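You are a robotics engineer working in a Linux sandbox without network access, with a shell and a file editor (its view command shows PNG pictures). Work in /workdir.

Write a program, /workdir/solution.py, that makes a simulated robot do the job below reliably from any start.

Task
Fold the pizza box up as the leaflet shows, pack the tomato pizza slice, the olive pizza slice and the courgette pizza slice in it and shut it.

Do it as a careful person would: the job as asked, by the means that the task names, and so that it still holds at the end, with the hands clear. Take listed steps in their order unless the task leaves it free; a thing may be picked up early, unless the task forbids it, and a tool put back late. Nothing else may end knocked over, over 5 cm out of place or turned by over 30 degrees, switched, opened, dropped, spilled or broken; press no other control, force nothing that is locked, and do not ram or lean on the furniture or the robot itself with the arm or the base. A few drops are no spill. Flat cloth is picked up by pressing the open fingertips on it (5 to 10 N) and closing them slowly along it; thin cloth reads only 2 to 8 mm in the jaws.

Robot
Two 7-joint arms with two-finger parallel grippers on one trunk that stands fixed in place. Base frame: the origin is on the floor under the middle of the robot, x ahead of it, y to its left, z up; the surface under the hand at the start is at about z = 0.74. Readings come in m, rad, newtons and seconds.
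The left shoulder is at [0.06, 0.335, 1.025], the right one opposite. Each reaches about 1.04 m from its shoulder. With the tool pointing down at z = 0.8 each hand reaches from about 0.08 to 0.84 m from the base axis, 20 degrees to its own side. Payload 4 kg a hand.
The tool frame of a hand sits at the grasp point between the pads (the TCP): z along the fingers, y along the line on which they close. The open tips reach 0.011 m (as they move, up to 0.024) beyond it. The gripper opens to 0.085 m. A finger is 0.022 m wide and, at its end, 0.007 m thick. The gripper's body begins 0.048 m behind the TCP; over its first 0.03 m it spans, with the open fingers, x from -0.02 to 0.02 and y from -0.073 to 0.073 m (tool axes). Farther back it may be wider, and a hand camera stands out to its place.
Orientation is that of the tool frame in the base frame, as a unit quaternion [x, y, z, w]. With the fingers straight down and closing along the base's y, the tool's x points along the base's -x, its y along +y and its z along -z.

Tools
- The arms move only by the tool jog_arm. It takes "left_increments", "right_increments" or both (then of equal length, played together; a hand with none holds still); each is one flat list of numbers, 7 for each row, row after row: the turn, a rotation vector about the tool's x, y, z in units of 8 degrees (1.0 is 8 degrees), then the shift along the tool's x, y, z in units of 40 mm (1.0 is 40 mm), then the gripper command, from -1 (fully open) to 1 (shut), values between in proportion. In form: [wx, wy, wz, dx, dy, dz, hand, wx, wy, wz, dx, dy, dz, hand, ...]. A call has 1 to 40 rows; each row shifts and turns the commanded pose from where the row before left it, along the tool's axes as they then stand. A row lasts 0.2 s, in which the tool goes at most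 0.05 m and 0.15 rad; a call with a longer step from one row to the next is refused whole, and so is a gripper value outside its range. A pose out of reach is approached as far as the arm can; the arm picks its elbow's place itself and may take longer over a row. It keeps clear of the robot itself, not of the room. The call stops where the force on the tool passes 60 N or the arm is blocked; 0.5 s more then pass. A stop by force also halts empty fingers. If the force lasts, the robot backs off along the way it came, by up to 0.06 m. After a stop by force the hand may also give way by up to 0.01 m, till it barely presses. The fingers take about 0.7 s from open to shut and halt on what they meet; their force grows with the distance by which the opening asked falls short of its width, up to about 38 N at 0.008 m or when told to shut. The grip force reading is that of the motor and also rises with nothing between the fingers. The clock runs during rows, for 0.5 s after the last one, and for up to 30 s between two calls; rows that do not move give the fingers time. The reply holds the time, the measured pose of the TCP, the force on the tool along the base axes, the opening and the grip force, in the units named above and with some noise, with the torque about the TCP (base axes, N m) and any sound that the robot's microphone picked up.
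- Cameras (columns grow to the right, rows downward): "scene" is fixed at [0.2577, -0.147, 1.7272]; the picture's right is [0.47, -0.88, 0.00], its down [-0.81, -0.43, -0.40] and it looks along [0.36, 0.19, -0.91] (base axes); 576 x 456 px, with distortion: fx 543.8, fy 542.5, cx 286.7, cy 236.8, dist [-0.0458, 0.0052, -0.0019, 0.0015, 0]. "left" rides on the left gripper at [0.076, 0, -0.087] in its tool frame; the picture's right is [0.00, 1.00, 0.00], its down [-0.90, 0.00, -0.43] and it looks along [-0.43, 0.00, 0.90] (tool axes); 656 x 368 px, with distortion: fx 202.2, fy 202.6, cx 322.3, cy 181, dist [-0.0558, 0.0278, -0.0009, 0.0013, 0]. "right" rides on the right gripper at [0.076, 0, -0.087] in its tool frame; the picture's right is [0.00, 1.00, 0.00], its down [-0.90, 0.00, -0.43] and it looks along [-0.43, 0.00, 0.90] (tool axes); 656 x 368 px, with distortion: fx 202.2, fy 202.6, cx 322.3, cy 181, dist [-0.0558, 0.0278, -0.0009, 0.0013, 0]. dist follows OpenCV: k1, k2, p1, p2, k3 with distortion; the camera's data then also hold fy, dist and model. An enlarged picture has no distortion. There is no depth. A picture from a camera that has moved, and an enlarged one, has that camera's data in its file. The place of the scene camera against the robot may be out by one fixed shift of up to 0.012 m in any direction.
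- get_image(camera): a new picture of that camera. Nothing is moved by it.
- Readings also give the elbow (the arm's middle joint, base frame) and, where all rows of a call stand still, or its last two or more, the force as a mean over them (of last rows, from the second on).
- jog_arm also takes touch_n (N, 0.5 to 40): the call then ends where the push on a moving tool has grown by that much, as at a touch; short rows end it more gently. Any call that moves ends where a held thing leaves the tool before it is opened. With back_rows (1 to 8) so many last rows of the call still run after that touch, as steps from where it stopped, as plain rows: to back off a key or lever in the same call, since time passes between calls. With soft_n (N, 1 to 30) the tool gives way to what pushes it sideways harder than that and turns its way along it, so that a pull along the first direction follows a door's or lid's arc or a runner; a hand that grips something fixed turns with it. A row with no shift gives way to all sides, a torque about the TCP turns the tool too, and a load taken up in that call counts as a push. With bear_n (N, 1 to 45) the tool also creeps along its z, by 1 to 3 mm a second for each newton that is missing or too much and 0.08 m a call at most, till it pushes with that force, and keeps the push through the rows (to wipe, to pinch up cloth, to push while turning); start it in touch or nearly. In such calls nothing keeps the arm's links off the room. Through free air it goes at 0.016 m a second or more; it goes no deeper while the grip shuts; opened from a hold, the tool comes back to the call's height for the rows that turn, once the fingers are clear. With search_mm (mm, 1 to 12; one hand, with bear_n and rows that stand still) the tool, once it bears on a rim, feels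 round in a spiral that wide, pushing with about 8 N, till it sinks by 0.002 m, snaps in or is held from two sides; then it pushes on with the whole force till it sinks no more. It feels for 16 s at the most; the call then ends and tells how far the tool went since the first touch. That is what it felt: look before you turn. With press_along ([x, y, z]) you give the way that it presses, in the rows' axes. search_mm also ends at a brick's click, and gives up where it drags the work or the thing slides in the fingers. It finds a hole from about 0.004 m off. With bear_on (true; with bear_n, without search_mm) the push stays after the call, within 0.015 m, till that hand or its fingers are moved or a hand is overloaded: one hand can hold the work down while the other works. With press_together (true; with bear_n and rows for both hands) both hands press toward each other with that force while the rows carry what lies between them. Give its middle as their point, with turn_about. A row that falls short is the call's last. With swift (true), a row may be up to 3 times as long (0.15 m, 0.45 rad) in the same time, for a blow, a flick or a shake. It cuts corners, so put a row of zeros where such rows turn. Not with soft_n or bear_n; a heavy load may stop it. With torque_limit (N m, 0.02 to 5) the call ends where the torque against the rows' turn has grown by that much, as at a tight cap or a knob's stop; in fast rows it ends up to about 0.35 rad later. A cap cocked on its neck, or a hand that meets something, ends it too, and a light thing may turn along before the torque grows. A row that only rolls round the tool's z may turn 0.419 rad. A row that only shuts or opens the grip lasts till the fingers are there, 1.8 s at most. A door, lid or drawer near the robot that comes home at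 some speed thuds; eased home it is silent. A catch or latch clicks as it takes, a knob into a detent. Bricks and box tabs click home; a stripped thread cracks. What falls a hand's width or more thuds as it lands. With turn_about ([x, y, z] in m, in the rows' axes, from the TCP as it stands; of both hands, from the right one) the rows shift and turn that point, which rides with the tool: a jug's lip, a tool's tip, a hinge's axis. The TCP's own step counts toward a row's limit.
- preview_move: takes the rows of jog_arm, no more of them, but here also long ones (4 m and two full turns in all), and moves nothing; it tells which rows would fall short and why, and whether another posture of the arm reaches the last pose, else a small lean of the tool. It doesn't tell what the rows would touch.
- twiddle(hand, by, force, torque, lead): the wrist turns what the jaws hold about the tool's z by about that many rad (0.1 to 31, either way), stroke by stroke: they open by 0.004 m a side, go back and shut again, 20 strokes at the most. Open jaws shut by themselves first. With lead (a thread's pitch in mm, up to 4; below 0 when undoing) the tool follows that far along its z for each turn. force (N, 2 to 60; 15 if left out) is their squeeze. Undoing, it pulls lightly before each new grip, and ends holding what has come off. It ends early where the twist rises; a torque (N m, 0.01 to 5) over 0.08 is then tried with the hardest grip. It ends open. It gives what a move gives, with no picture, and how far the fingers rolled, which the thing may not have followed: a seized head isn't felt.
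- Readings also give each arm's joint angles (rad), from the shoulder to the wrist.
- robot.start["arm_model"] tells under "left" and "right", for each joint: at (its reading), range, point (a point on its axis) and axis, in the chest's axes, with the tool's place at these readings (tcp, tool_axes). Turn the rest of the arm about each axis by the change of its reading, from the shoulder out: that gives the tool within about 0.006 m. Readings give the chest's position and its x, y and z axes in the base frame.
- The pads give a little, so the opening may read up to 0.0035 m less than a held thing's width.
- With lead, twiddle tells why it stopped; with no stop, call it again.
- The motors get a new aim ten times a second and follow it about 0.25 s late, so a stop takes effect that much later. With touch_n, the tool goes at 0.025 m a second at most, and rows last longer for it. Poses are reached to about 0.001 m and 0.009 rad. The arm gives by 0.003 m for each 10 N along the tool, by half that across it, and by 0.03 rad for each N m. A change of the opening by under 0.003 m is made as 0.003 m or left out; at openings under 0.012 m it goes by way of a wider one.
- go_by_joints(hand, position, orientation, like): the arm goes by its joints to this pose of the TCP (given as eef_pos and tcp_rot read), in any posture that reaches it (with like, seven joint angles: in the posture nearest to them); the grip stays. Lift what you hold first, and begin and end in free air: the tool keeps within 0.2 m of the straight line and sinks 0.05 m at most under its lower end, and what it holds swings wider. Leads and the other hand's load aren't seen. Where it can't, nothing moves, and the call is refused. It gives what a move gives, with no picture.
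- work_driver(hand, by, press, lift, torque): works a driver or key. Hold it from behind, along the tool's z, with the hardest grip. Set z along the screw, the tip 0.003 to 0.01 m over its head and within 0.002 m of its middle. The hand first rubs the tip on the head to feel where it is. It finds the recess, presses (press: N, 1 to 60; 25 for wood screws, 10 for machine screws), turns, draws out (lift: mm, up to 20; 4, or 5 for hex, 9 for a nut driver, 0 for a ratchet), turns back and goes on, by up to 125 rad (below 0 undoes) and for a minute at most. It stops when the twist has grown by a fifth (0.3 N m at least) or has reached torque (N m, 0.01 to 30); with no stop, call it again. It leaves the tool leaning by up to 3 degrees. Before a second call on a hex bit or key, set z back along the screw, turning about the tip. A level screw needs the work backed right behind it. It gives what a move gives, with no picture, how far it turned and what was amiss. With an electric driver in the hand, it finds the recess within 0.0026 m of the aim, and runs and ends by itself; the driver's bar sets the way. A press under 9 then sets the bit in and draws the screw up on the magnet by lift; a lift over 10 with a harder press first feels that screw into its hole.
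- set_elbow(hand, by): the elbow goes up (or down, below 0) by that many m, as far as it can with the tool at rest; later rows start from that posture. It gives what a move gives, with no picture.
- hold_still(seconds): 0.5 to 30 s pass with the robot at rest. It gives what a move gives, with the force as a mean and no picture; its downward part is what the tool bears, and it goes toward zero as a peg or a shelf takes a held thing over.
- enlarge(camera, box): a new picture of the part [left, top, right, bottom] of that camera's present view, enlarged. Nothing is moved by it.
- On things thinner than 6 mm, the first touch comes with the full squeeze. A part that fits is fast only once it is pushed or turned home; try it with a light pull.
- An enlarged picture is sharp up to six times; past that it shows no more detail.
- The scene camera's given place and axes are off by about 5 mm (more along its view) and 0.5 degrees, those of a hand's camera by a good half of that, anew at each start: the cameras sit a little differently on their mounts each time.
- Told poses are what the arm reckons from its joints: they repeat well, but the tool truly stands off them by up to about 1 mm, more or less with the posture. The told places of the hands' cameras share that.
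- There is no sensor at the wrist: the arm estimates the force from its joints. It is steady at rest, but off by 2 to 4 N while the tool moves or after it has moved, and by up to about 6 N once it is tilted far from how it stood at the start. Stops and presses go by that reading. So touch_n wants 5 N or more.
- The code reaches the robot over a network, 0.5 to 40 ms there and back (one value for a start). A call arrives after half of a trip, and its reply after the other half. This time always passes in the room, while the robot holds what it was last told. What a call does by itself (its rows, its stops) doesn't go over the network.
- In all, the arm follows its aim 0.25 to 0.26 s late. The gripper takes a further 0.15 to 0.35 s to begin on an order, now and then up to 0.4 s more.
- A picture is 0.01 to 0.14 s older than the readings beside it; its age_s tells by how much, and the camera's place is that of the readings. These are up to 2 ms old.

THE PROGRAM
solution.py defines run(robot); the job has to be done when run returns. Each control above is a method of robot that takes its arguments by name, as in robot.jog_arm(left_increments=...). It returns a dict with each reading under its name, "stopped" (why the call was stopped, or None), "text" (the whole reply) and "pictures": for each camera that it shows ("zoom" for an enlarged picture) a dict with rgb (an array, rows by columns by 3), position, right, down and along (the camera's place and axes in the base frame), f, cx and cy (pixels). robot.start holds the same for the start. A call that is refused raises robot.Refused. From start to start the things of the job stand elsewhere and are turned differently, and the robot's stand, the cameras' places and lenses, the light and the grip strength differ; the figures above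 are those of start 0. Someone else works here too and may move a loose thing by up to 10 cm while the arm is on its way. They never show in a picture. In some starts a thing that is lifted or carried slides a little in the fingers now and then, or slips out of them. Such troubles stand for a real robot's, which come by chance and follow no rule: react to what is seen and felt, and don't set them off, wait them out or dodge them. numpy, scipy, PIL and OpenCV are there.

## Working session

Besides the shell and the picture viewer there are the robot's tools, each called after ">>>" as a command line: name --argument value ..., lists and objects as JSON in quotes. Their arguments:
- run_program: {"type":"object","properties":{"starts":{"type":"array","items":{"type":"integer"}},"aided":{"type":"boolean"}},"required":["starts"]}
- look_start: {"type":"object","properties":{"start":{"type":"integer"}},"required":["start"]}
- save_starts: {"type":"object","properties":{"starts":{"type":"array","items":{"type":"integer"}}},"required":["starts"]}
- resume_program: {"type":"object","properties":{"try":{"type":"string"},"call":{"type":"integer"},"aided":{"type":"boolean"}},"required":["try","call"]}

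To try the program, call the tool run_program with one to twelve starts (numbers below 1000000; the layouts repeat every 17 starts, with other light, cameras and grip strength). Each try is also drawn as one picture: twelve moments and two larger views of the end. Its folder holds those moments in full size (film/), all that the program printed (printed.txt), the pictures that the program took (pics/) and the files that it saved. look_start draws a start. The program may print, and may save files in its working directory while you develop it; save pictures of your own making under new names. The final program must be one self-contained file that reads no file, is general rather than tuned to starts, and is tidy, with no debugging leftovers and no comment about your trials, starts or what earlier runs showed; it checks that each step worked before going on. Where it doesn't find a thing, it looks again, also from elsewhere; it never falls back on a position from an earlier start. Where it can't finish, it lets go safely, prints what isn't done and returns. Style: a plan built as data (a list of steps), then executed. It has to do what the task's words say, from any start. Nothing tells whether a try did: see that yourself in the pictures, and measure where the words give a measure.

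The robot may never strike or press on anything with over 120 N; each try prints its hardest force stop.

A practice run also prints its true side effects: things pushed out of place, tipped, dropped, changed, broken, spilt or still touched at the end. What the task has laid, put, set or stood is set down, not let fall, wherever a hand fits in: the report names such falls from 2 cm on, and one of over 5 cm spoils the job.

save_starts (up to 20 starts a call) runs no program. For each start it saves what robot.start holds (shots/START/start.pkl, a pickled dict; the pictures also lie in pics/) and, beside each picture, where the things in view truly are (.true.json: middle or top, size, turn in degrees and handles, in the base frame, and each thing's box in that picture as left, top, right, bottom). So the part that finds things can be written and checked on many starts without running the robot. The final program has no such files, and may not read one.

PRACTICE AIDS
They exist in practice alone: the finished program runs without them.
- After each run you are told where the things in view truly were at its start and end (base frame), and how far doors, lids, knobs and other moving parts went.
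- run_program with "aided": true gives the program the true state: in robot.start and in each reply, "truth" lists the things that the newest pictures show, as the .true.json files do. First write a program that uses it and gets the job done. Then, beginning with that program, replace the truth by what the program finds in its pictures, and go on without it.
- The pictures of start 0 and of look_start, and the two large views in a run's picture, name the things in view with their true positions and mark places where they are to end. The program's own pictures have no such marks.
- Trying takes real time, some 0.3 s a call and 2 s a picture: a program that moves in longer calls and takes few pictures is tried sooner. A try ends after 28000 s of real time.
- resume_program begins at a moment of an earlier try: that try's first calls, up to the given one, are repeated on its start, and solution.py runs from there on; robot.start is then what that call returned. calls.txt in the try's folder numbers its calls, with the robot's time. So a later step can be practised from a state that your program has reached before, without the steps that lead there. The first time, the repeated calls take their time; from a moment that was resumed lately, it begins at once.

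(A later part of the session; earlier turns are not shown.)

```bash
cd /workdir; cat src/d_steps.py | sed -n 1,420p
```

```text
# ---------------------------------------------------------------- ways of handling card

SLICE_LEAN = 10
OVER_BOX = tip_at((0, -60, 150), tool(270, SLICE_LEAN), 60)
OVER_LID = tip_at((-20, 280, 250), tool(180))


class Job:
    """The robot, what it knows, and how often it has tried the present step."""

    def __init__(self, robot):
        self.box = Box()
        self.rig = Rig(robot, self.box)
        self.eyes = Eyes(robot, self.rig, self.box)
        self.attempt = 0

    def look_from(self, hand, pose):
        self.rig.approach(hand, self.rig.within_reach(hand, pose))

    def confirm_place(self):
        """Looks again on the way to the box, which someone may have moved."""
        before = self.box.origin.copy()
        if not self.eyes.look() or np.linalg.norm(self.box.origin - before) > 20:
            raise Halt('the box is not where it was')

    def recover(self, bends):
        """Lets go, and looks for the box from above and then from higher up."""
        self.rig.let_go()
        for left, right in ((OVER_LID, OVER_BOX), (OVER_LID.moved((0, -80, 80)), OVER_BOX.moved((0, -40, 90)))):
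            for hand, pose in zip(HANDS, (left, right)):
                with suppress(Halt):
                    self.look_from(hand, pose)
            if self.eyes.look(bends):
                return


class Crease(NamedTuple):
    """A panel as a hand works on it: a point under its hinge, its way out, its length, the tool's axes."""
    foot: np.ndarray
    out: np.ndarray
    length: float
    rot: np.ndarray

    def beside(self, reach, height):
        """The fingers' leading edge so far out from the hinge and so high."""
        return edge_at(self.foot + self.out * reach + Z * height, self.rot, -self.out)

    def under(self, angle):
        """The fingers' flank bears the panel's edge at an angle."""
        sin, cos = sincos(angle)
        return self.beside(self.length * cos - 2, max(3, self.length * sin - 16))

    def against(self, angle):
        """The fingers' leading edge lies on the panel's outer face at an angle."""
        sin, cos = sincos(angle)
        radius = self.length - 11
        return self.beside(radius * cos + CARD / 2 * sin, radius * sin + CARD / 2 * (1 - cos))

    def angle_at(self, pose):
        """The inverse of `against`."""
        edge = pose.tip + to_edge(pose.rot, -self.out) - self.foot
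        return np.degrees(np.arctan2(edge[2] - CARD / 2, edge @ self.out) + CARD / 2 / (self.length - 11))


def stand_by(job, hand, pose, *later):
    """Takes a hand, off the box if it pins it, to where its work begins."""
    if job.rig.hold and job.rig.hold.pin.hand == hand:
        job.rig.unpin()
    job.rig.approach(hand, pose, *later)


def hold_down(job, pin):
    if job.rig.holds(pin):
        return
    stand_by(job, pin.hand, pin.touch.opened(pin.gap).raised(100 + pin.gap / 2), pin.touch)
    job.confirm_place()
    job.rig.pin(pin)
    job.confirm_place()
    if not job.rig.holds(pin):
        raise Halt(f'the {pin.hand} hand has no hold on the box')


def lift_edge(rig, hand, crease, peak=50, thrust=0):
    """Raises a flat panel by friction on its edge, so far that its crease keeps it off the table.

    A fingertip cannot get below card that lies flat. So one finger of the open hand raises the edge
    a little, and the hand then rocks over to the other finger, which by now reaches lower.
    """
    out, length, gap = crease.out, crease.length, 30
    across = np.cross(Z, out)

    def stance(reach, height, yaw, roll=0.0, lean=0.0):
        rot = turn(across, -lean) @ turn(out, roll) @ turn(Z, yaw) @ crease.rot
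        side = rot[:, 1] * np.sign(rot[:, 1] @ across) * (gap / 2 + TIP_THICKNESS)
        point = crease.foot + out * (reach + abs(side @ out)) + Z * (height - side[2])
        return edge_at(point, rot, -out, gap)

    def pushing(angle, force, yaw=-5.0):
        sin, cos = sincos(angle)
        airborne, force = min(angle / 3, 1), force + np.interp(angle, [10, 18], [0, max(thrust - force, 0)])
        load = force * (out * cos + Z * sin) + 3 * airborne * (out * sin - Z * cos) + 8 * (1 - airborne) * Z
        lean = np.interp(angle, [25, 55], [0, 20]) if thrust else 0
        return stance(length * cos, length * sin, yaw, 0.7 * min(angle, 8), lean).moved(-give @ load)

    for force in (11, 14, 17):
        rig.move(hand, stance(length + 8, 70, 5), stance(length + 8, 8, 5))
        give, brace = rig.give(hand), out * (6 - force)
        rig.move(hand, stance(length + 8, -2, 5), pushing(0, force, 5), step=5, brace=brace)
        rig.move(hand, *[pushing(angle, force, 5) for angle in (0, 1, 2, 4, 6, 8)],
                 *[pushing(8, force, yaw) for yaw in (2.5, 0, -2.5, -5)],
                 *[pushing(angle, force) for angle in (10, 12, 14, 16, 18, *arc(20, peak, 3))],
                 brace=out * (6 - max(force, thrust)) * 0.8)
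        lifted = np.linalg.norm(rig.lag(hand)) > 2.5
        rig.move(hand, *[stance(length * cos + 2, max(length * sin - 12, 8), -5, 5.6)
                         for sin, cos in map(sincos, arc(peak - 10, 20, 12))],
                 stance(length + 6, 12, -5), crease.beside(length + 8, 12), step=6, brace=0 * Z)
        if lifted:
            return
    raise Halt('the edge slips off the fingers')


def fold_over(job, hand, name, crease, peak, dwell):
    """Folds a panel past its place, to `peak`, and holds it there, since card springs back."""
    rig, start = job.rig, job.box.angle[name]
    if start < 14:
        lift_edge(rig, hand, crease)
        start = 20
    else:
        rig.move(hand, crease.beside(crease.length + 6, 70))
    start = min(start, 70)
    aim = peak + 5
    rig.move(hand, crease.under(start).moved(crease.out * 10), *map(crease.under, arc(start, 80, 10)), step=8)
    rig.move(hand, *map(crease.against, arc(80, aim, 12)), step=12)
    short = peak - crease.angle_at(rig.pose(hand))
    if short > 1:
        aim += min(short * 1.2, 10)
        rig.move(hand, crease.against(aim), step=4)
    if dwell:
        rig.wait(dwell)
    rig.move(hand, *map(crease.against, arc(aim, 72, 12)), crease.beside(crease.length + 5, 24), step=12)
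    rig.move(hand, crease.beside(crease.length + 5, 100))


def flank_at(point, normal, rot, low, top):
    """The shut fingers, their lowest point at height `low`, touch an upright face that ends at `top`."""
    fingers = SHUT_FINGERS @ rot.T
    height = low - fingers[:, 2].min()
    within = fingers[fingers[:, 2] + height <= top]
    return tip_at(point + Z * height - normal * (within @ normal).min(), rot)


# ---------------------------------------------------------------- the steps

def survey(job):
    """Finds the blank and the free table round it, and learns how the hands' cameras sit."""
    far_views, views = job.eyes.find_blank(), []
    for left, right in ((tip_at((-14, 80, 200), tool(180), FULL_GAP), tip_at((0, -170, 200), tool(0), FULL_GAP)),
                        (tip_at((0, 220, 170), tool(270), FULL_GAP), tip_at((0, -60, 190), tool(270, 20), FULL_GAP))):
        job.look_from('left', left)
        job.look_from('right', right)
        views += job.eyes.views()
    job.eyes.calibrate(far_views, views)


def slide_box(job):
    """Presses a fingertip of each hand on the card and slides it to where it is best worked on."""
    rig, box = job.rig, job.box
    front = -163 if box.angle['near side'] < 10 else 0
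    touch = {'left': rig.resting_within_reach('left', (0, 255, CARD), tool(270, -5)),
             'right': rig.resting_within_reach('right', (0, front, CARD), tool(270, 20))}
    for hand in HANDS:
        stand_by(job, hand, touch[hand].raised(110), touch[hand])
    job.confirm_place()
    origin, yaw, _ = job.eyes.table.best_place(box)
    rig.play({hand: [pose.raised(12), pose.raised(1)] for hand, pose in touch.items()})
    press = {hand: rig.pressed(hand, pose, 9) for hand, pose in touch.items()}
    rig.play({hand: [pose] for hand, pose in press.items()}, step=3)

    def carried(pose, part):
        rot = turn(Z, wrapped(yaw - box.yaw) * part)
        return Pose(rot @ pose.tcp + box.from_world(origin) * part, rot @ pose.rot)

    parts = arc(0, 1, 1 / 14)[1:]
    rig.play({hand: [carried(pose, part) for part in parts] for hand, pose in press.items()}, step=15)
    box.origin, box.yaw = origin, yaw
    rig.play({hand: [pose.raised(8), pose.raised(130)] for hand, pose in touch.items()}, step=20)


BASE_BY_RIGHT = Pin('right', resting_on((0, -25, CARD), tool(270, 45)), 22)
BASE_BY_LEFT = Pin('left', resting_on((0, 45, CARD), tool(90, -40)), 32)
WALL_BY_RIGHT = Pin('right', tip_at((-91.5, -15, 36), tool(90, 38)), 18, 40)
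LID_BY_RIGHT = {'near': Pin('right', resting_on((35, 215, CARD), turn(Z, -25) @ tool(270, 48)), 24),
                'far': Pin('right', resting_on((-10, 215, CARD), turn(Z, -35) @ tool(270, 45)), 24)}
OVER_BACK_WALL = tip_at((15, 130, 150), tool(0))
OVER_FRONT_WALL = tip_at((0, -170, 150), tool(0, 10))
OVER_FLAP = tip_at((10, 340, 150), tool(0))


def fold_side(job, side):
    sx = SIDES[side]
    lean = job.rig.lean_for('left', (sx * 165, 5, 0))
    crease = Crease(np.array([sx * 91.5, 5, 0]), sx * X, 51.5, tool(0, 0, -lean))
    above = crease.beside(45, 110)
    stand_by(job, 'left', OVER_BACK_WALL, crease.beside(60, 0), crease.against(150))
    hold_down(job, BASE_BY_RIGHT)
    job.rig.move('left', above.moved(Y * 100), above)
    fold_over(job, 'left', f'{side} side', crease, 154 + 5 * job.attempt, 7)
    job.rig.move('left', above.moved(Y * 100), OVER_BACK_WALL)


def take_stations(job, end, *later):
    """One hand pins the base and the other, which is returned with its pose, waits over one end."""
    hand, station, pin = (('left', OVER_BACK_WALL, BASE_BY_RIGHT) if end == 'back'
                          else ('right', OVER_FRONT_WALL, BASE_BY_LEFT))
    stand_by(job, hand, station, *later)
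    hold_down(job, pin)
    return hand, station


def front_corner_tool(side):
    return tool(0, 12, -22 if side == 'far' else 0)


def fold_ear(job, side, end):
    """Sweeps an ear round until it nearly lies on its side wall; it springs back to square.

    The push is low and far out, or else it would tilt the wall and dig the ear into the card below.
    """
    sx, sy = SIDES[side], ENDS[end]
    rot = tool(0, -12) if end == 'back' else front_corner_tool(side)

    def against(angle, gap=0):
        sin, cos = sincos(angle)
        along, normal = np.array([-sx * sin, sy * cos, 0]), np.array([sx * cos, sy * sin, 0])
        point = np.array([sx * 91.5, sy * 78.2, 0]) + along * 45
        height = np.interp(angle, [0, 70, 150], [12, 22, 12])
        return flank_at(point + normal * (CARD / 2 + gap), normal, rot, height, 51)

    start = min(job.box.angle[f'{side} {end} ear'] - 20, 60)
    start, peak = (-48 if start < 0 else start), (174 if end == 'back' else 170) + 4 * job.attempt
    hand, station = take_stations(job, end, against(start, 6), against(peak))
    job.rig.move(hand, against(start, 6).raised(70), against(start, 6))
    job.rig.move(hand, *map(against, arc(start, 120, 15)), step=12)
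    job.rig.move(hand, *map(against, (135, 150, 160, peak)), step=8)
    if job.attempt:
        job.rig.wait(3)
    job.rig.move(hand, *map(against, arc(160, 72, 15)), against(72, 4).raised(20), step=12)
    job.rig.move(hand, against(72, 4).raised(70), station)


def true_side(job, side):
    """Nudges a side wall upright, as its ears push it outward; friction in its crease keeps it there."""
    sx, rot = SIDES[side], front_corner_tool(side)
    facing = sx * (1 if job.box.angle[f'{side} side'] < 90 else -1)
    depth = 2.5 + 1.5 * job.attempt if facing == sx else job.attempt

    def at(clearance):
        point = np.array([sx * 91.5 + facing * (CARD / 2 + clearance), -45, 0])
        return flank_at(point, facing * X, rot, 36, 52)

    hand, station = take_stations(job, 'front', at(15), at(0))
    job.rig.move(hand, at(15).raised(60), at(15))
    job.rig.move(hand, at(-depth), step=5)
    job.rig.move(hand, at(12), at(12).raised(20), step=10)
    job.rig.move(hand, at(12).raised(60), station)


def crease_inner_wall(job):
    """Breaks in the inner wall's crease, so that it and not its close neighbour gives when the wall is rolled."""
    inner = Crease(np.array([0, -139.3, 0]), -Y, 48.7, tool(270))
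    station = inner.beside(70, 130)
    stand_by(job, 'right', station, inner.beside(58, 0), inner.beside(20, 40)._replace(rot=tool(270, -20)))
    hold_down(job, BASE_BY_LEFT)
    lift_edge(job.rig, 'right', inner, 62, 19)
    job.rig.move('right', inner.beside(70, 50), station)


def tabs_clicked(job):
    return job.rig.clicks >= 2


def lock_front(job):
    """Rolls the inner wall over the ears, and presses its tabs into their slots."""
    rig = job.rig

    def rolling(y, z, lean):
        return edge_at((-30, y, z + 1.8), tool(270, lean, -15), -Y)

    def roll(*path, **options):
        rig.move('right', *[rolling(*point) for point in path], swing=0.05, **options)

    ridge = resting_on((62, -77, 55), tool(180, 0, 4))
    pinch = tip_at((-30, -78.2, 14), tool(0, 0, -15), 0)
    seat = resting_on((-40, -77, 55), pinch.rot)
    stand_by(job, 'right', rolling(-215, 110, 20), rolling(-48, 71, 20), rolling(-80, 0, -2), pinch)
    hold_down(job, BASE_BY_LEFT)
    roll((-220, 40, 20), (-215, 6, 20), step=20)
    roll((-182, 6, 20), *[(-102 - 70 * sincos(angle)[1], 70 * sincos(angle)[0] - 7, 20) for angle in arc(18, 108, 15)],
         step=6)
    roll((-65, 62, 20), (-52, 61, 20), (-50, 52, 20), (-52, 40, 20), (-57, 32, 20), step=4)
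    roll((-63, 26, 10), (-69, 22, 0), (-73, 20, 0), (-79, 16, -2), step=4, brace=-7 * Y)
    roll((-80, 0, -2), (-80, -11, -2), step=4)

    stand_by(job, 'left', ridge.moved((0, 80, 70)), ridge)
    rig.move('left', ridge.raised(35), ridge.raised(10))
    rig.move('left', rig.pressed('left', ridge, 32), step=3)
    roll((-72, 5, 0), (-50, 25, 0), step=6)
    rig.move('right', rolling(-50, 25, 0).backed(70), pinch.opened(40).backed(80))
    rig.move('right', pinch.opened(40), step=15)
    for _ in range(3):
        rig.grip('right', 0)
        rig.move('left', rig.pressed('left', ridge, 12), step=4)
        rig.play({'left': [rig.pressed('left', ridge.raised(-1), 40)], 'right': [pinch]}, step=4)
        rig.move('right', rig.pressed('right', pinch.raised(-8), 35), step=3)
        rig.move('right', rig.pose('right').opened(0), step=6)
        rig.move('right', rig.pose('right').opened(40))
        rig.move('right', pinch.opened(40))
        if tabs_clicked(job):
            break
    rig.move('right', pinch.opened(40).backed(65))
    if tabs_clicked(job):
        rig.grip('right', 0)
        rig.move('right', seat.raised(10))
        rig.move('right', rig.pressed('right', seat, 28), step=3)
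        rig.lift_off('right', 50)
    rig.move('right', OVER_FRONT_WALL)
    rig.lift_off('left', 70)
    rig.move('left', tip_at((0, 100, 160), tool(180)))


def fold_wing(job, side):
    sx = SIDES[side]
    spin = 0 if side == 'near' else 180
    lean = job.rig.lean_for('left', (sx * 150, 222, 0))
    crease = Crease(np.array([sx * 87, 222, 0]), sx * X, 43.4, tool(spin, 0, -lean))
    above, station = crease.beside(40, 110), tip_at(OVER_FLAP.tip, tool(spin))
    stand_by(job, 'left', station, crease.beside(52, 0), crease.against(150))
    hold_down(job, LID_BY_RIGHT[side])
    job.rig.move('left', above.moved(Y * 100), above)
    fold_over(job, 'left', f'{side} wing', crease, 157 + 5 * job.attempt, 7)
    job.rig.move('left', above.moved(Y * 100), station)


def fold_flap(job):
    """Folds the flap just past square. Left springy, it grips the front wall and keeps the lid shut."""
    crease = Crease(np.array([-10, 285.5, 0]), Y, 44, tool(270))
    stand_by(job, 'left', crease.beside(50, 130), crease.beside(52, 0), crease.against(110))
    hold_down(job, LID_BY_RIGHT['far'])
    fold_over(job, 'left', 'flap', crease, 106 + 10 * job.attempt, 0)
    job.rig.move('left', crease.beside(50, 150))


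def behind_lid(x, y, z, lean):
    return edge_at((x, y, z), tool(270, -lean), -Y)


def on_lid(x, wall, lid, radius):
    """The left fingers touch the lid's outer face, at given angles of the back wall and the lid."""
    sin_wall, cos_wall = sincos(wall)
    sin, cos = sincos(wall + lid)
    return behind_lid(x, 81.5 + 51.1 * cos_wall + radius * cos + CARD / 2 * sin,
                      CARD / 2 + 51.1 * sin_wall + radius * sin - CARD / 2 * cos, np.clip(120 - wall - lid, 15, 55))


BEHIND_LID = behind_lid(-55, 370, 130, 25)


def lift_lid(job):
    """Hooks the lid up by its slanting flap, so that the fingers can get under it."""
    sin, cos = sincos(job.box.angle['flap'])
    reach = 152.9 + (17.5 * cos + CARD / 2) / sin

    def hooked(angle):
        sin, cos = sincos(angle)
        return behind_lid(-55, 132.6 + reach * cos - 19 * sin, CARD / 2 + reach * sin + 19 * cos,
                          np.interp(angle, [0, 10], [42, 55]))

    peak = 55 + 6 * job.attempt
    stand_by(job, 'left', BEHIND_LID, hooked(0), hooked(peak))
    if not job.rig.holds(WALL_BY_RIGHT):
        stand_by(job, 'right', OVER_BOX)
    hold_down(job, WALL_BY_RIGHT)
    job.rig.move('left', behind_lid(-55, 350, 45, 42), behind_lid(-55, 340, 18, 42), hooked(0).moved((0, 4, -2)),
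                 *map(hooked, (2, 4, 6, 8, *arc(10, peak, 5))), step=15)
    job.rig.move('left', *map(hooked, arc(peak, 25, 10)), behind_lid(-55, 335, 80, 55), step=15)
    job.rig.move('left', BEHIND_LID, OVER_LID)


def raise_back(job):
    """Pushes the lid close to its hinge, so that the back wall folds up against its ears."""
    rig = job.rig
    stand_by(job, 'left', BEHIND_LID, behind_lid(-55, 270, 24, 48), on_lid(-55, 0, 55, 48), on_lid(-55, 90, 32, 48))
    hold_down(job, WALL_BY_RIGHT)
    rig.move('left', behind_lid(-55, 340, 60, 45), behind_lid(-55, 325, 24, 48))
    rig.move('left', behind_lid(-55, 270, 24, 48), behind_lid(-55, 262, 45, 55),
             *[on_lid(-55, 0, lid, 135) for lid in (25, 30, 40, 50, 55)], on_lid(-55, 0, 55, 48), step=15)
    rig.move('left', *[on_lid(-55, wall, np.interp(wall, [0, 30], [55, 32]), 48)
                       for wall in (5, 10, 15, *arc(20, 90, 10))], step=12)
    rig.wait(7)
    rig.move('left', *[on_lid(-55, wall, lid, 48) for wall, lid in ((80, 30), (70, 25), (55, 20), (45, 15), (38, 10))],
             step=12)
    rig.move('left', rig.aimed('left').backed(130), BEHIND_LID, OVER_LID)
    stand_by(job, 'right', OVER_BOX)


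SLOTS = {'tomato': 39, 'olive': -39, 'courgette': 0}
SEARCH_PLACES = [(560, -200), (700, -200), (480, -330), (640, -400), (420, -100)]
GRIP_LEANS = [(SLICE_LEAN, 0), (20, 0), (30, 0), (20, 10), (20, -10)]  # more lean gives more reach


class Grip(NamedTuple):
    """How the right hand stands round a slice: the slice's turn away from the box's y, and the hand's leans."""
    heading: float
    leans: tuple

    def at(self, point, height, gap=60):
        """The hand's pose with the slice's underside at a height."""
        rot = turn(Z, self.heading) @ tool(270, *self.leans)
        clearance = 1.9 + np.abs(rot[2, :2]) @ (PAD_HALF_WIDTH, SLICE_WIDTH / 2)
        return tip_at((*point[:2], height + clearance), rot, SLICE_WIDTH - 5).opened(gap)
```

```bash
cd /workdir; cat src/d_steps.py | sed -n 420,780p
```

```text
        return tip_at((*point[:2], height + clearance), rot, SLICE_WIDTH - 5).opened(gap)

    def turned(self, heading):
        return self._replace(heading=heading)


def lie_of(job, piece):
    """A slice's centre in the box frame, and its turn away from the box's y."""
    return job.box.from_world(piece.centre), wrapped(piece.yaw - job.box.yaw - 90, 180)


def in_slot(job, piece, kind):
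    (x, y, _), heading = lie_of(job, piece)
    return abs(x - 1.3 * SLOTS[kind]) < 19 and abs(y - 2) < 30 and abs(heading) < 14


def spot_slice(job, kind):
    """The slice to pack next: one that lies askew in the box, or else the loose one that is most like its kind."""
    eyes = job.eyes
    earlier = list(SLOTS)[:list(SLOTS).index(kind)]
    for piece in eyes.packed():
        if not any(in_slot(job, piece, other) for other in earlier):
            return piece
    for x, y in SEARCH_PLACES:
        if eyes.loose:
            break
        with suppress(Halt):
            job.look_from('right', job.rig.from_world(tip_at((x, y, TABLE + 190), tool(270), 60)))
            eyes.loose = eyes.loose_in(eyes.view('right'))
    if not eyes.loose:
        raise Halt(f'the {kind} slice is not to be seen')
    return max(eyes.loose, key=lambda piece: piece.likeness[kind])


def hover_over_slice(job, kind):
    """Goes over the slice, and follows it until a look from there finds it below. Gives its centre and the grip."""
    rig, eyes, piece = job.rig, job.eyes, spot_slice(job, kind)

    def way(grip):
        return [grip.at(centre, 110), grip.at(centre, 10), grip.turned(grip.heading / 2).at(centre * 0.9, 40),
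                grip.turned(0).at((SLOTS[kind], 2), 70)]

    def ease(grip):
        travel, _ = rig.posture('right', way(grip))
        return min(travel, 0.3) - abs(grip.heading) / 900 - GRIP_LEANS.index(grip.leans) / 12

    for look in range(4):
        centre, heading = lie_of(job, piece)
        grip = max((Grip(option, leans) for option in (heading, heading - np.copysign(180, heading))
                    for leans in GRIP_LEANS), key=ease)
        stand_by(job, 'right', *way(grip))
        view = eyes.view('right')
        seen = find_slices(view, job.box) if eyes.inside(piece) else eyes.loose_in(view)
        if look == 0 and not eyes.inside(piece):
            piece = max(seen, key=lambda other: other.likeness[kind], default=piece)
        if not seen:
            break
        piece = min(seen, key=lambda other, place=piece.centre: np.linalg.norm(other.centre - place))
        now, turned = lie_of(job, piece)
        if np.linalg.norm(now - centre) < 20:
            eyes.loose = [other for other in seen if other is not piece and not eyes.inside(other)]
            return now, grip.turned(grip.heading + wrapped(turned - heading, 180))
    eyes.loose = []
    raise Halt(f'the {kind} slice is not where it was')


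def outer_slices(job):
    """Where the slices beside the box's side walls lie across it."""
    places = [lie_of(job, piece)[0][0] for piece in job.eyes.packed()]
    return min(places, default=0), max(places, default=0)


def feels_slice(rig):
    """Whether the right fingers press on something. The force is slight, so several readings are averaged."""
    forces = []
    for _ in range(4):
        rig.wait(0.5)
        forces.append(rig.squeeze('right'))
    return np.mean(forces) > 0.6


def squeeze_gently(rig):
    """Closes the fingers on a slice no more than it takes to hold it, since it dents. Gives their opening."""
    for pinch in (3.5, 4, 4.7):
        with suppress(Halt):
            rig.grip('right', SLICE_WIDTH - pinch)
        rig.wait(1)
        if feels_slice(rig):
            return SLICE_WIDTH - pinch
        release(rig)
    raise Halt('no slice is felt between the fingers')


def release(rig):
    with suppress(Halt):
        rig.grip('right', SLICE_WIDTH + 2)


def carry(job, *poses, **options):
    """Moves a slice. The robot stops when it feels the light grip change; if the slice is still there, it goes on."""
    for pose in poses:
        for stops_left in range(4, -1, -1):
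            try:
                job.rig.move('right', pose, **options)
                break
            except Halt:
                if not (stops_left and job.rig.felt_slip()):
                    raise
                job.eyes.slip()


def set_down(job, pose):
    """Lowers a slice to a pose, or onto whatever it meets before."""
    with suppress(Halt):
        carry(job, pose, step=5, touch_n=8)


def pick_slice(job, kind):
    """Puts the open fingers round a slice. Gives its centre and the grip."""
    rig = job.rig
    centre, grip = hover_over_slice(job, kind)
    rig.move('right', grip.at(centre, centre[2] + 45))
    if not job.eyes.still_lies(centre, grip.heading):
        job.eyes.loose = []
        raise Halt(f'the {kind} slice has been moved')
    gap = SLICE_WIDTH + (5 if over_base(centre) else 18)
    rig.move('right', grip.at(centre, centre[2] + 28, gap))
    rig.move('right', grip.at(centre, centre[2], gap), step=5, touch_n=8)
    return centre, grip


def pack_slice(job, kind):
    """Carries a slice low over the table to the box, over the front wall, and sets it down inside."""
    rig, eyes, x = job.rig, job.eyes, SLOTS[kind] or np.mean(outer_slices(job))
    centre, grip = pick_slice(job, kind)
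    square, gap = grip.turned(0), squeeze_gently(rig)
    try:
        eyes.note_grip()
        carry(job, grip.at(centre, 28 if over_base(centre) else 40, gap), step=10)
        slid = eyes.slip()
        if not over_base(centre):
            clear_of_box = [grip.at((centre[0], -165), 40, gap)] if centre[1] > -165 else []
            carry(job, *clear_of_box, square.at((x, -165), 40, gap), step=20, swing=0.1)
            slid = eyes.slip()
            carry(job, square.at((x, -150 - slid), 66, gap), square.at((x, 2 - slid), 66, gap), step=25)
        carry(job, square.at((x, 2 - slid), 28, gap), step=15, swing=0.1)
        set_down(job, square.at((x, 2 - eyes.slip()), CARD + 0.5, gap))
    except Halt:
        eyes.loose = []
        if feels_slice(rig):
            put_back(job, grip.at(centre, centre[2] + 0.5, gap))
        raise
    finally:
        release(rig)
    rig.move('right', rig.aimed('right').backed(60), step=15)
    rig.move('right', OVER_BOX)


def put_back(job, pose):
    """Returns a slice that is badly held to the pose at which it was picked up."""
    rig, now = job.rig, job.rig.aimed('right')
    height = 75 if (now.tip[1] > -140) != over_base(pose.tip) else now.tip[2]
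    for next_pose in (now.raised(height - now.tip[2]), pose.raised(height - pose.tip[2])):
        with suppress(Halt):
            rig.move('right', next_pose, step=15, swing=0.1)
    with suppress(Halt):
        rig.move('right', pose, step=5, touch_n=8)


def make_room(job):
    """Opens the fingers between the two outer slices, which pushes them apart for the third."""
    rig, rot = job.rig, tool(270, SLICE_LEAN)
    between, middle = tip_at((np.mean(outer_slices(job)), 2, 8), rot), tip_at((0, 2, 8), rot)
    stand_by(job, 'right', OVER_BOX.opened(0), between)
    rig.move('right', between.raised(60), between.raised(22))
    rig.move('right', between, step=5, touch_n=10)
    with suppress(Halt):
        rig.move('right', *[middle.opened(gap) for gap in arc(14, 46 + 3 * job.attempt, 9)])
        rig.wait(0.5)
    rig.grip('right', 32)
    rig.move('right', middle.opened(32).raised(60), OVER_BOX)


def shut_lid(job):
    """The left hand brings the lid down while the right one tucks its flap in behind the front wall."""
    rig, angle = job.rig, job.box.angle

    def backstop(y, z, gap=FULL_GAP):
        return edge_at((0, y, z), tool(90, 35), Y, gap)

    def on_flap(lid, flap, radius=31):
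        sin_lid, cos_lid = sincos(90 + lid)
        sin, cos = sincos(90 + lid + flap)
        return edge_at((0, 81.5 + 152.9 * cos_lid + radius * cos + CARD / 2 * sin,
                        52.6 + 152.9 * sin_lid + radius * sin - CARD / 2 * cos),
                       tool(90, np.interp(flap, [45, 100], [30, 15])), Y)

    def astride(lid):
        """One finger of the open hand lies behind the back wall and the other on the lid."""
        sin, cos = sincos(lid)
        lean = np.degrees(np.arccos((2 * cos - 10.6 * sin - CARD / 2) / FULL_GAP)) - lid
        return pad_at((0, 83.5, 42), tool(180, -lean), Y, FULL_GAP)

    def finger_on_lid(rot, gap):
        sin, cos = sincos(64)
        return pad_at((0, 81.5 - 62 * sin + CARD / 2 * cos, 52.6 + 62 * cos + CARD / 2 * sin), rot, -Y, gap)

    wall, lid = angle['back wall'], angle['lid']
    first = on_lid(0, wall, lid, 25)
    stand_by(job, 'right', backstop(-140, 120), backstop(-83, 25), on_flap(66, 60), on_flap(76, 104))
    stand_by(job, 'left', first.backed(170), first, on_lid(0, 90, 68, 55), astride(65), astride(92))
    job.confirm_place()
    rig.play({'right': [backstop(-105, 25), backstop(-83, 25)], 'left': [first.backed(60), first.backed(12)]}, step=20)
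    rig.move('left', *[on_lid(0, wall + (90 - wall) * part, lid + (max(lid, 32) - lid) * part, 25)
                       for part in arc(0, 1, 0.2)],
             *[on_lid(0, 90, next_lid, 55) for next_lid in arc(min(max(lid, 35), 68), 68, 8)], step=12)
    rig.move('left', finger_on_lid(tool(270, -25), 0), finger_on_lid(astride(65).rot, 0))
    rig.move('left', *[finger_on_lid(astride(65).rot, gap) for gap in (*arc(5, FULL_GAP, 5), FULL_GAP, FULL_GAP)])
    rig.move('left', astride(65), step=5)

    rig.move('right', backstop(-150, 30), backstop(-160, 125, 0), on_flap(64, angle['flap'] - 28, 36), step=20)
    rig.move('right', on_flap(64, angle['flap'] - 8), on_flap(65, angle['flap'] + 2),
             *[on_flap(66, flap) for flap in arc(angle['flap'] + 9, 104, 10)], step=6)
    down = arc(68, 76, 2)
    rig.play({'right': [on_flap(lid, 104) for lid in down], 'left': list(map(astride, down))}, step=12)
    rig.move('left', astride(80), step=3, swing=0.03)
    rig.move('right', on_flap(76, 102).moved((0, -35, 3)), step=5)
    rig.move('left', *map(astride, (84, 88, 91)), step=4, swing=0.03)
    rig.wait(7)
    rig.move('left', astride(91).moved((0, 8, 15)), step=4)
    rig.play({'left': [astride(91).moved((0, 60, 130))], 'right': [backstop(-170, 150, 0)]})


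# ---------------------------------------------------------------- the plan

class Step(NamedTuple):
    """An action, the check that it has worked, and a looser check with which the job can still go on.

    `bends` holds the angles at which the panels that it folds should come to rest.
    """
    name: str
    action: Callable
    arguments: tuple
    bends: dict
    done: Callable
    passable: Callable = None


def folded(panel, low, high=180):
    return lambda job: low <= job.box.angle[panel] <= high


def packed(kind):
    return lambda job: any(in_slot(job, piece, kind) for piece in job.eyes.packed())


def holds(count):
    return lambda job: len(job.eyes.packed()) >= count


def table_mapped(job):
    return job.eyes.table is not None


def well_placed(job):
    return job.eyes.table.best_place(job.box)[2] < 10


def can_slide(job):
    return table_mapped(job) and job.box.angle['lid'] < 5


def front_rolled(job):
    return job.box.locked


def front_locked(job):
    return front_rolled(job) and tabs_clicked(job)


def lid_clear(job):
    return job.box.angle['lid'] + job.box.angle['back wall'] >= 11


def lid_shut(job):
    return job.box.angle['lid'] + job.box.angle['back wall'] >= 173


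def room_made(job):
    return np.ptp(outer_slices(job)) >= 103


def always(job):
    return True


SLIDE = Step('slide the box within easy reach', slide_box, (), {}, well_placed, always)
PLAN = [
    Step('find the blank', survey, (), {}, table_mapped),
    SLIDE,
    *[Step(f'fold the {side} side up', fold_side, (side,),
           {f'{side} side': 93, f'{side} front ear': -40, f'{side} back ear': -40},
           folded(f'{side} side', 87), folded(f'{side} side', 80))
      for side in SIDES],
    *[Step(f'fold the {side} {end} ear in', fold_ear, (side, end), {f'{side} {end} ear': 88},
           folded(f'{side} {end} ear', 79), folded(f'{side} {end} ear', 65))
      for side, end in (('far', 'back'), ('near', 'back'), ('near', 'front'), ('far', 'front'))],
    *[Step(f'set the {side} side upright', true_side, (side,), {f'{side} side': 91},
           folded(f'{side} side', 88.5, 93.5), always)
      for side in SIDES],
    SLIDE,
    Step('crease the inner wall', crease_inner_wall, (), {'inner wall': 31}, folded('inner wall', 23)),
    Step('fold the front wall up, roll the inner wall over and lock it', lock_front, (), LOCKED,
         front_locked, front_rolled),
    SLIDE,
    *[Step(f'fold the {side} wing up', fold_wing, (side,), {f'{side} wing': 94},
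           folded(f'{side} wing', 88), folded(f'{side} wing', 82))
      for side in SIDES],
    Step('fold the flap up', fold_flap, (), {'flap': 54}, folded('flap', 42)),
    Step('lift the lid off the table', lift_lid, (), {'lid': 15}, lid_clear),
    Step('fold the back wall up', raise_back, (), {'back wall': 43, 'lid': 18}, folded('back wall', 28)),
    Step('pack the tomato slice', pack_slice, ('tomato',), {}, packed('tomato'), holds(1)),
    Step('pack the olive slice', pack_slice, ('olive',), {}, packed('olive'), holds(2)),
    Step('make room for the third slice', make_room, (), {}, room_made, always),
    Step('pack the courgette slice', pack_slice, ('courgette',), {}, packed('courgette'), holds(3)),
    Step('shut the lid', shut_lid, (), {'back wall': 88, 'lid': 93, 'flap': 87}, lid_shut),
]
TRIES = 3
HALTS = 5


def perform(job, step):
    """Acts and looks until the step's check holds. Tells whether the job can go on."""
    tries = halts = 0
    while not step.done(job):
        if tries == TRIES or halts == HALTS:
            return bool(step.passable and step.passable(job))
        try:
            job.attempt = tries
            step.action(job, *step.arguments)
            tries += 1
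            if not job.eyes.look(step.bends):
                raise Halt('the box is not seen well enough from here')
        except Halt as halt:
            print(f'{step.name}: {halt}')
            halts += 1
            job.recover(step.bends)
            if step is not SLIDE and can_slide(job):
                perform(job, SLIDE)
    return True


def run(robot):
    job = Job(robot)
    for index, step in enumerate(PLAN):
        if not perform(job, step):
            print('Not done:', '; '.join(left.name for left in PLAN[index:]))
            break
    job.rig.let_go()
```

```bash
cd /workdir; cat src/c1_map.py src/c2_fit.py; cat dev/vt.py
```

```text
# ---------------------------------------------------------------- pictures

CARD_WARMTH = 0.21  # log(red / green) of card, over that of the table
DARK = 45
# Cameras flatten what is bright, which would make card look grey there. This table of levels undoes that.
LEVELS = np.float32(np.interp(range(256), [0, 160, 190, 215, 235, 247, 255], [4, 164, 196, 229, 260, 283, 303]))


class View:
    """A picture and the camera that took it. `mount` corrects the camera's told place and axes."""

    def __init__(self, picture, mount):
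        self.picture, self.mount = picture, mount
        self.rgb = LEVELS[picture['rgb']]
        self.clear = np.ones(self.rgb.shape[:2], np.float32)
        red, green, _ = cv2.split(cv2.blur(self.rgb, (5, 5))[::3, ::3])
        warmth = np.log(red / green)[green > DARK]
        self.bare = np.median(warmth[warmth < np.percentile(warmth, 4) + 0.08])

    def hide_hands(self, gap, other):
        """Masks the fingers of the camera's own hand, and the other hand."""
        wide = gap / 215
        half = [(max(wide - 0.12, 0), 0.68), (max(wide - 0.12, 0), 0.06), (0.1 + wide, 0.06), (0.18 + wide, 0.25),
                (0.4 + wide, 0.3), (1.5 + wide, 1.0)]
        fingers = np.array(mirrored(half)) * self.picture['f'] + (self.picture['cx'], self.picture['cy'])
        cv2.fillPoly(self.clear, [np.int32(fingers)], 0)
        hull = HAND_HULL + Y * np.sign(HAND_HULL) * (HAND_HULL[:, 2:] > 0) * other.gap / 2
        points = np.linspace(hull[:, None], hull, 8).reshape(-1, 3) @ other.rot.T + other.tcp
        pixels = self.project(points)
        pixels = pixels[np.abs(pixels).max(1) < 2000]
        if len(pixels) > 2:
            cv2.fillConvexPoly(self.clear, cv2.convexHull(np.int32(pixels)), 0)
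        return self

    def camera(self):
        axes = np.array([self.picture[way] for way in ('right', 'down', 'along')]).T
        return (np.array(self.picture['position']) * 1000 + axes @ self.mount[:3],
                axes @ cv2.Rodrigues(self.mount[3:] / 300)[0])

    def project(self, points):
        """The pixels of points; far outside the picture for those that the camera cannot see."""
        position, axes = self.camera()
        x, y, z = np.moveaxis((points - position) @ axes, -1, 0)
        x, y, picture = x / np.maximum(z, 1), y / np.maximum(z, 1), self.picture
        k1, k2, p1, p2, k3 = picture.get('dist', [0] * 5)
        r2 = np.minimum(x * x + y * y, 6)
        radial = 1 + r2 * (k1 + r2 * (k2 + r2 * k3))
        u = picture['f'] * (x * radial + 2 * p1 * x * y + p2 * (r2 + 2 * x * x)) + picture['cx']
        v = picture.get('fy', picture['f']) * (y * radial + p1 * (r2 + 2 * y * y) + 2 * p2 * x * y) + picture['cy']
        return np.where((z > 1)[..., None], np.stack([u, v], -1), -1e4)

    def sample(self, pixels):
        """The colours at a 2D array of pixels, and whether each of them is in plain view."""
        pixels = pixels.astype(np.float32)
        return (cv2.remap(self.rgb, pixels, None, cv2.INTER_LINEAR, borderMode=cv2.BORDER_REPLICATE),
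                cv2.remap(self.clear, pixels, None, cv2.INTER_LINEAR) > 0.99)

    def cardness(self, colours):
        """0 for the colour of the bare table and 1 for that of card, in light and in shade."""
        return (np.log(colours[..., 0] / colours[..., 1]) - self.bare) / CARD_WARMTH

    def cast(self, points):
        """Where points are seen against the table."""
        position = self.camera()[0]
        drop = np.maximum(position[2] - points[..., 2:], 40)
        return position + (points - position) * (position[2] - TABLE) / drop


CELL = 4.0
MAP_CORNER = np.array([240.0, -700.0, TABLE])
MAP_POINTS = MAP_CORNER + CELL * np.dstack([*np.mgrid[:200, :370], np.zeros((200, 370))])


def cells(points):
    """The (column, row) in the table's map of points."""
    return np.round((points - MAP_CORNER)[..., 1::-1] / CELL).astype(np.int32)


def warmth_map(view):
    """The table from above, as a view shows it: 0 where it is bare, 1 on card, NaN where it is not seen."""
    colours, clear = view.sample(view.project(MAP_POINTS))
    seen = cv2.erode(np.uint8(clear & (colours[..., 1] > DARK)), np.ones((3, 3))) > 0
    return np.where(seen, cv2.blur(view.cardness(colours), (2, 2)), np.nan).astype(np.float32)


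def silhouette(box, view):
    """The cells of the table's map that the box covers in a view."""
    mask = np.zeros(MAP_POINTS.shape[:2], np.uint8)
    for outline in box.outlines():
        cv2.fillPoly(mask, [cells(view.cast(outline))], 1)
    return mask


def search_box(box, views, turns):
    """Matches the box's silhouette all over the table. Gives the best match's score and its box."""
    maps = [np.nan_to_num(np.clip(warmth_map(view), 0, 1) * 2 - 1) for view in views]
    best = (-np.inf, box)
    for yaw in turns:
        trial, score, reach = box.varied(yaw=yaw), 0, 100
        column, row = cells(trial.origin)
        for view, cardness in zip(views, maps):
            inside = np.zeros((2 * reach + 1,) * 2, np.float32)
            for outline in trial.outlines():
                cv2.fillPoly(inside, [cells(view.cast(outline)) - (column, row) + reach], 1)
            rim = cv2.dilate(inside, np.ones((11, 11))) - inside
            score += cv2.filter2D(cardness, -1, inside / inside.sum() - rim / rim.sum(), borderType=cv2.BORDER_CONSTANT)
        _, top, _, (column, row) = cv2.minMaxLoc(score / len(views) / 2)
        if top > best[0]:
            best = (top, trial.varied(shift=(MAP_POINTS[row, column] - trial.origin)[:2]))
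    return best


def beyond(value, low, high):
    return np.maximum(0, np.maximum(low - value, value - high))


class Table:
    """Where the table is free, where its near edge runs, and so where the box is best worked on."""

    RIM = 12  # the table's edge is trimmed with wood
    # What the card and the fingers sweep over (left, right, front, back), until and after the front is locked.
    ROOM = {False: [(-110, 195, -150, 150), (-100, 100, -225, -150), (-65, 50, -250, -225), (-110, 150, 150, 345)],
            True: [(-100, 115, -135, 150), (-110, 195, 150, 290), (-100, 100, 290, 380)]}

    def __init__(self, box, views):
        bare = np.zeros(MAP_POINTS.shape[:2], bool)
        for view in views:
            bare |= cv2.morphologyEx(np.uint8(warmth_map(view) < 0.3), cv2.MORPH_OPEN, np.ones((3, 3))) > 0
        covered = cv2.dilate(silhouette(box, views[0]), np.ones((7, 7))) > 0
        _, labels = cv2.connectedComponents(np.uint8(bare & ~covered), connectivity=4)
        around = labels[(cv2.dilate(np.uint8(covered), np.ones((7, 7))) > 0) & (labels > 0)]
        counts = np.bincount(around, minlength=2)
        bare = np.isin(labels, np.flatnonzero(counts > 0.1 * counts.max()))
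        middle = cells(box.origin)[0]
        nearest = [column.argmax() for column in bare.T[max(middle - 90, 0):middle + 110] if column.any()]
        self.edge = MAP_CORNER[0] + CELL * np.percentile(nearest, 30) - self.RIM
        self.taken = np.float32(~bare & ~covered & (MAP_POINTS[..., 0] > self.edge + 30))

    def misfit(self, yaw, locked):
        """For each cell of the map, how badly it suits the box at a yaw."""
        reach = 100
        room = np.zeros((2 * reach + 1,) * 2, np.float32)
        for left, right, front, back in self.ROOM[locked]:
            corners = np.array([(left, front, 0), (right, front, 0), (right, back, 0), (left, back, 0)])
            cv2.fillPoly(room, [cells(corners @ turn(Z, yaw).T + MAP_CORNER) + reach], 1)
        x, y, _ = np.moveaxis(MAP_POINTS, -1, 0)
        ledge = x + (turn(Z, yaw) @ ((-130.5, 222, 0) if locked else (-143, 5, 0)))[0] - self.edge
        return (cv2.filter2D(self.taken, -1, room) * CELL ** 2 / 30
                + 3 * beyond(x, self.edge + 105, np.inf) + beyond(x, 505, 545)
                + 0.3 * beyond(y, *((80, 150) if locked else (130, 170))) + 3 * beyond(yaw, -1, 3)
                + np.clip(5 * (15 - abs(ledge - 4)), 0, 25))  # a finger needs table beside the near edge, or none

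    def best_place(self, box):
        """The best origin and yaw, and how much worse the box lies now."""
        places = []
        for yaw in range(-11, 14, 3):
            misfit = cv2.blur(self.misfit(yaw, box.locked), (3, 3))
            misfit += 0.01 * np.linalg.norm(MAP_POINTS - box.origin, axis=2)
            least, _, (column, row), _ = cv2.minMaxLoc(misfit)
            places.append((least, yaw, MAP_POINTS[row, column]))
        least, yaw, origin = min(places, key=lambda place: place[0])
        column, row = np.clip(cells(box.origin), 0, np.array(self.taken.shape[::-1]) - 1)
        return origin.copy(), yaw, self.misfit(wrapped(box.yaw), box.locked)[row, column] - least
# ---------------------------------------------------------------- fitting the box to pictures

def borders(outline):
    """The first and last points of a convex outline's sides, and the direction out of each."""
    first = np.array(outline, float)
    last = np.roll(first, -1, 0)
    out = (last - first) @ [[0, 1], [-1, 0]] / np.linalg.norm(last - first, axis=1, keepdims=True)
    return first, last, out * np.sign(((first - first.mean(0)) * out).sum(1, keepdims=True))


BORDERS = [borders(panel.outline) for panel in PANELS.values()]
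RIM = np.array([(index, *first + (last - first) * part, CARD / 2, *out, 0)
                for index, sides in enumerate(BORDERS) for first, last, out in zip(*sides)
                for part in arc(0, 1, 5 / np.linalg.norm(last - first))[1:-1]])
RIM = RIM[(RIM[:, 2] > -187.9) | (np.abs(np.abs(RIM[:, 1]) - 50.5) > 20)]  # the tabs are left out
RIM_PANEL, RIM_POINT, RIM_OUT = RIM[:, 0].astype(int), RIM[:, 1:4], RIM[:, 4:]


def placed(frames, panels, points):
    """Where points of the flat blank are, each on the panel with a given index."""
    rots, shifts = frames
    return np.einsum('nij,nj->ni', rots[panels], points) + shifts[panels]


def first_hit(frames, position, rays):
    """The index of the panel that each ray meets first, or -1, and at which multiple of the ray."""
    panel, nearest = np.full(len(rays), -1), np.full(len(rays), np.inf)
    for index, (rot, shift, (first, _, out)) in enumerate(zip(*frames, BORDERS)):
        start, way = (position - shift) @ rot, rays @ rot
        reach = (CARD / 2 - start[2]) / (way[:, 2] + 1e-9)
        spots = start[:2] + reach[:, None] * way[:, :2]
        hit = (reach > 0) & (reach < nearest) & (spots @ out.T < (first * out).sum(1) + 0.8).all(1)
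        panel[hit], nearest[hit] = index, reach[hit]
    return panel, nearest


class Edges:
    """The edges that a view should show of a box, and where they are found in the picture."""

    def __init__(self, box, view, reach):
        """Searches across each edge, about `reach` mm either way."""
        frames, position = box.frames(), view.camera()[0]
        points = placed(frames, RIM_PANEL, RIM_POINT)
        rots = frames[0][RIM_PANEL]
        out, normal, rays = np.einsum('nij,nj->ni', rots, RIM_OUT), rots[:, :, 2], points - position
        across = unit(np.cross(rays, np.cross(normal, out)))
        across *= np.sign((across * out).sum(1, keepdims=True))
        face = np.sign((across * normal).sum(1, keepdims=True)) * CARD / 2  # the face whose rim is outermost
        pixels = view.project(points + face * normal)
        step = view.project(points + face * normal + across) - pixels
        scale = np.linalg.norm(step, axis=1)

        _, depth = first_hit(frames, position, rays)
        behind, farther = (first_hit(frames, position, rays + aside * across)[0] for aside in (2, 4.5))
        behind = np.where(farther < 0, behind, farther)
        outline = behind < 0
        level = (frames[0][behind, :, 2] * normal).sum(1) > 0.95
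        wanted = outline | (~level & (reach < 5))  # from far off, only outlines can be told apart
        keep = np.flatnonzero((depth > 0.985) & wanted & view.sample(pixels[None])[1][0])
        self.view, self.panels, self.outline = view, RIM_PANEL[keep], outline[keep]
        self.points, self.scale = (RIM_POINT + face * Z)[keep], scale[keep]
        self.pixels, self.normals = pixels[keep], unit(step[keep])
        self.offsets = self.strength = np.zeros(0)
        if len(keep):
            self.search(reach * self.scale + 1.5)
        self.trust = self.strength / ((0.6 + 0.4 * self.scale) * np.where(self.outline, 1, 2.5)) ** 2 / 8

    def search(self, reach):
        """Outlines show as a step from card to table in hue, and the other edges as a step in brightness."""
        places = np.arange(-2 * int(reach.max()) - 7, 2 * int(reach.max()) + 8) / 2
        colours, clear = self.view.sample(self.pixels[:, None] + places[:, None] * self.normals[:, None])
        red, green = (cv2.GaussianBlur(colours[..., channel], (7, 1), 1.2) for channel in (0, 1))
        light = green[:, np.abs(places) <= 3].mean(1, keepdims=True) + 10
        warmth = (red - np.exp(self.view.bare) * green) / CARD_WARMTH
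        steps = np.where(self.outline[:, None], warmth[:, :-6] - warmth[:, 6:],
                         3 * np.abs(green[:, :-6] - green[:, 6:])) / light * (clear[:, :-6] & clear[:, 6:])
        peaks = (steps[:, 1:-1] > steps[:, :-2]) & (steps[:, 1:-1] >= steps[:, 2:])
        places = places[4:-4]
        merit = np.clip(steps[:, 1:-1] * 3.3 - 0.6, 0, 1) * peaks * np.clip(1 - (places / reach[:, None]) ** 2, 0, 1)
        self.offsets, self.strength = places[merit.argmax(1)], merit.max(1)

    def misses(self, frames):
        """By how many pixels the box's edges miss those that were found."""
        moved = self.view.project(placed(frames, self.panels, self.points)) - self.pixels
        return (moved * self.normals).sum(1) - self.offsets


def refine(box, views, spreads, reaches=(18, 9, 4, 3, 2.5), mounts=()):
    """The box moved and bent to fit the edges in the views.

    `spreads` tells how far the angle of each panel in it may be off. Any cameras' `mounts` are fitted too, in place.
    """
    names, count = list(spreads), 3 + len(spreads)
    prior = np.diag(np.r_[6, 6, 2, list(spreads.values()), [2.5, 2.5, 3.5, 1.5, 1.5, 1.5] * len(mounts)] ** -2.0)
    change = np.zeros(len(prior))

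    def changed(by):
        for mount, value in zip(mounts, by[count:].reshape(-1, 6)):
            mount[:] = value
        return box.varied(by[:2], by[2], {name: box.angle[name] + part for name, part in zip(names, by[3:])})

    def misses(by):
        frames = changed(by).frames()
        return np.concatenate([edges.misses(frames) for edges in found])

    for reach in reaches:
        found = [Edges(changed(change), view, reach) for view in views]
        miss = misses(change)
        slope = np.array([misses(change + 0.1 * way) - miss for way in np.eye(len(change))]).T / 0.1
        limit = np.concatenate([0.5 + edges.scale * reach / 4 for edges in found])
        trust = np.concatenate([edges.trust for edges in found])
        step = np.zeros(len(change))
        for _ in range(6):
            weighted = slope.T * trust / (1 + ((miss + slope @ step) / limit) ** 2)
            step = -np.linalg.solve(weighted @ slope + prior, weighted @ miss + prior @ change)
        change += step
    return changed(change)


def support(box, views):
    """For each panel, how many points of its edges the views should show, and how many they do show."""
    expected, seen = np.zeros((2, len(PANELS)))
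    for view in views:
        edges = Edges(box, view, 2.5)
        weight = np.where(edges.outline, 1, 0.5)
        expected += np.bincount(edges.panels, weight, len(PANELS))
        seen += np.bincount(edges.panels, weight * edges.strength, len(PANELS))
    return expected, seen


def share_seen(box, views, name=None):
    """The share of the box's edges in view, or of one panel's, that the views bear out."""
    expected, seen = (counts[list(PANELS).index(name)] if name else counts.sum() for counts in support(box, views))
    return (seen + 3.5) / (expected + 5)


def merit(box, views):
    expected, seen = support(box, views)
    return seen.sum() - 0.6 * expected.sum()


def search_about(box, views, rings=((45, 6), (90, 12))):
    """The best fit from starts at the box's last place and on rings round it, each a radius and a count."""
    starts = [box.varied(radius * np.array(sincos(way))) for radius, ways in ((0, 1), *rings)
              for way in np.arange(ways) * 360 / ways]
    return max((refine(start, views, {}, (30, 24, 16, 9, 4)) for start in starts), key=lambda fit: merit(fit, views))


def scan_angles(box, views, bends):
    """Tries the bent panels at all angles, the first two together and then each by itself.

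    A panel stays as it was unless the views speak for another angle.
    """
    def best(options):
        other = max((box.varied(angles=angles) for angles in options), key=lambda option: merit(option, views))
        return other if merit(other, views) > merit(box, views) + 4 else box

    names = list(bends)
    if len(names) > 1 and PANELS[names[1]].parent == names[0] and 'side' not in names[0]:
        box = best({names[0]: first, names[1]: second} for first in range(0, 97, 6) for second in range(0, 97, 8))
    for name in names * min(len(names), 2):
        low, high = -72 if 'ear' in name else 0, 140 if bends[name] > 0 else 8
        box = best({name: angle} for angle in range(low, high, 4))
    return box
import sys,glob,pickle,os,numpy as np,cv2,time
os.chdir('/workdir')
exec('\n'.join(open(f).read() for f in sorted(glob.glob('src/[a-d]*.py'))))
np.set_printoptions(precision=1,suppress=True,linewidth=220)
def files(run): return sorted(glob.glob(f'runs/{run}/v*.pkl'))
def load(run,n): return pickle.load(open(glob.glob(f'runs/{run}/v{n}*.pkl')[0],'rb'))
def mkbox(v):
    b=Box(); b.origin=v['origin'].copy(); b.yaw=v['yaw']; b.angle=dict(v['angle']); return b
def sensed(r,h): return Pose(np.array(r[f'{h}_eef_pos'])*1000,Rotation.from_quat(r[f'{h}_tcp_rot']).as_matrix(),r[f'{h}_opening']*1000)
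def mkviews(d,mounts):
    r=d['reading']
    return [View(d['pictures'][h],mounts[h]).hide_hands(sensed(r,h).gap,sensed(r,o)) for h,o in (('left','right'),('right','left')) if h in d['pictures']]
def short(n): return ''.join(w[0] for w in n.split()) if n not in ('flap','far wing') else n[:2]+n[-1]
def diff(b,t,lim=1.0):
    return f"{t.from_world(b.origin)[0]:+.1f},{t.from_world(b.origin)[1]:+.1f},{b.yaw-t.yaw:+.2f} "+' '.join(f'{short(n)}{b.angle[n]-t.angle[n]:+.1f}' for n in PANELS if abs(b.angle[n]-t.angle[n])>lim)
def show(box,view,s=1,reach=2.5):
    im=view.picture['rgb'][...,::-1].copy(); im[view.clear<.5]=im[view.clear<.5]*.6+(70,0,0)
    im=cv2.resize(im,None,fx=s,fy=s,interpolation=cv2.INTER_CUBIC); e=Edges(box,view,reach)
    for p,n,o,st,ol in zip(e.pixels,e.normals,e.offsets,e.strength,e.outline):
        q=tuple(np.int32(((p+.5)*s-.5)*16)); 
        cv2.circle(im,q,16,(0,0,255) if st<.3 else (0,255,0) if ol else (255,255,0),-1,cv2.LINE_AA,4)
    return im
def montage(tiles,N=2,W=None):
    if W: tiles=[cv2.resize(t,(W,W*t.shape[0]//t.shape[1]),interpolation=cv2.INTER_AREA) for t in tiles]
    while len(tiles)%N: tiles.append(tiles[0]*0)
    cv2.imwrite('/tmp/a.png',np.vstack([np.hstack(tiles[i:i+N]) for i in range(0,len(tiles),N)]))
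def calib(run):
    mounts={h:np.zeros(6) for h in HANDS}; ds=[pickle.load(open(f,'rb')) for f in files(run) if 'survey' in f][:2]
    t=mkbox(ds[0]['truth']); views=[v for d in ds for v in mkviews(d,mounts)]
    b=refine(t.varied((4,-5),2),views,{},mounts=list(mounts.values()))
    return mounts,b,t,views
```

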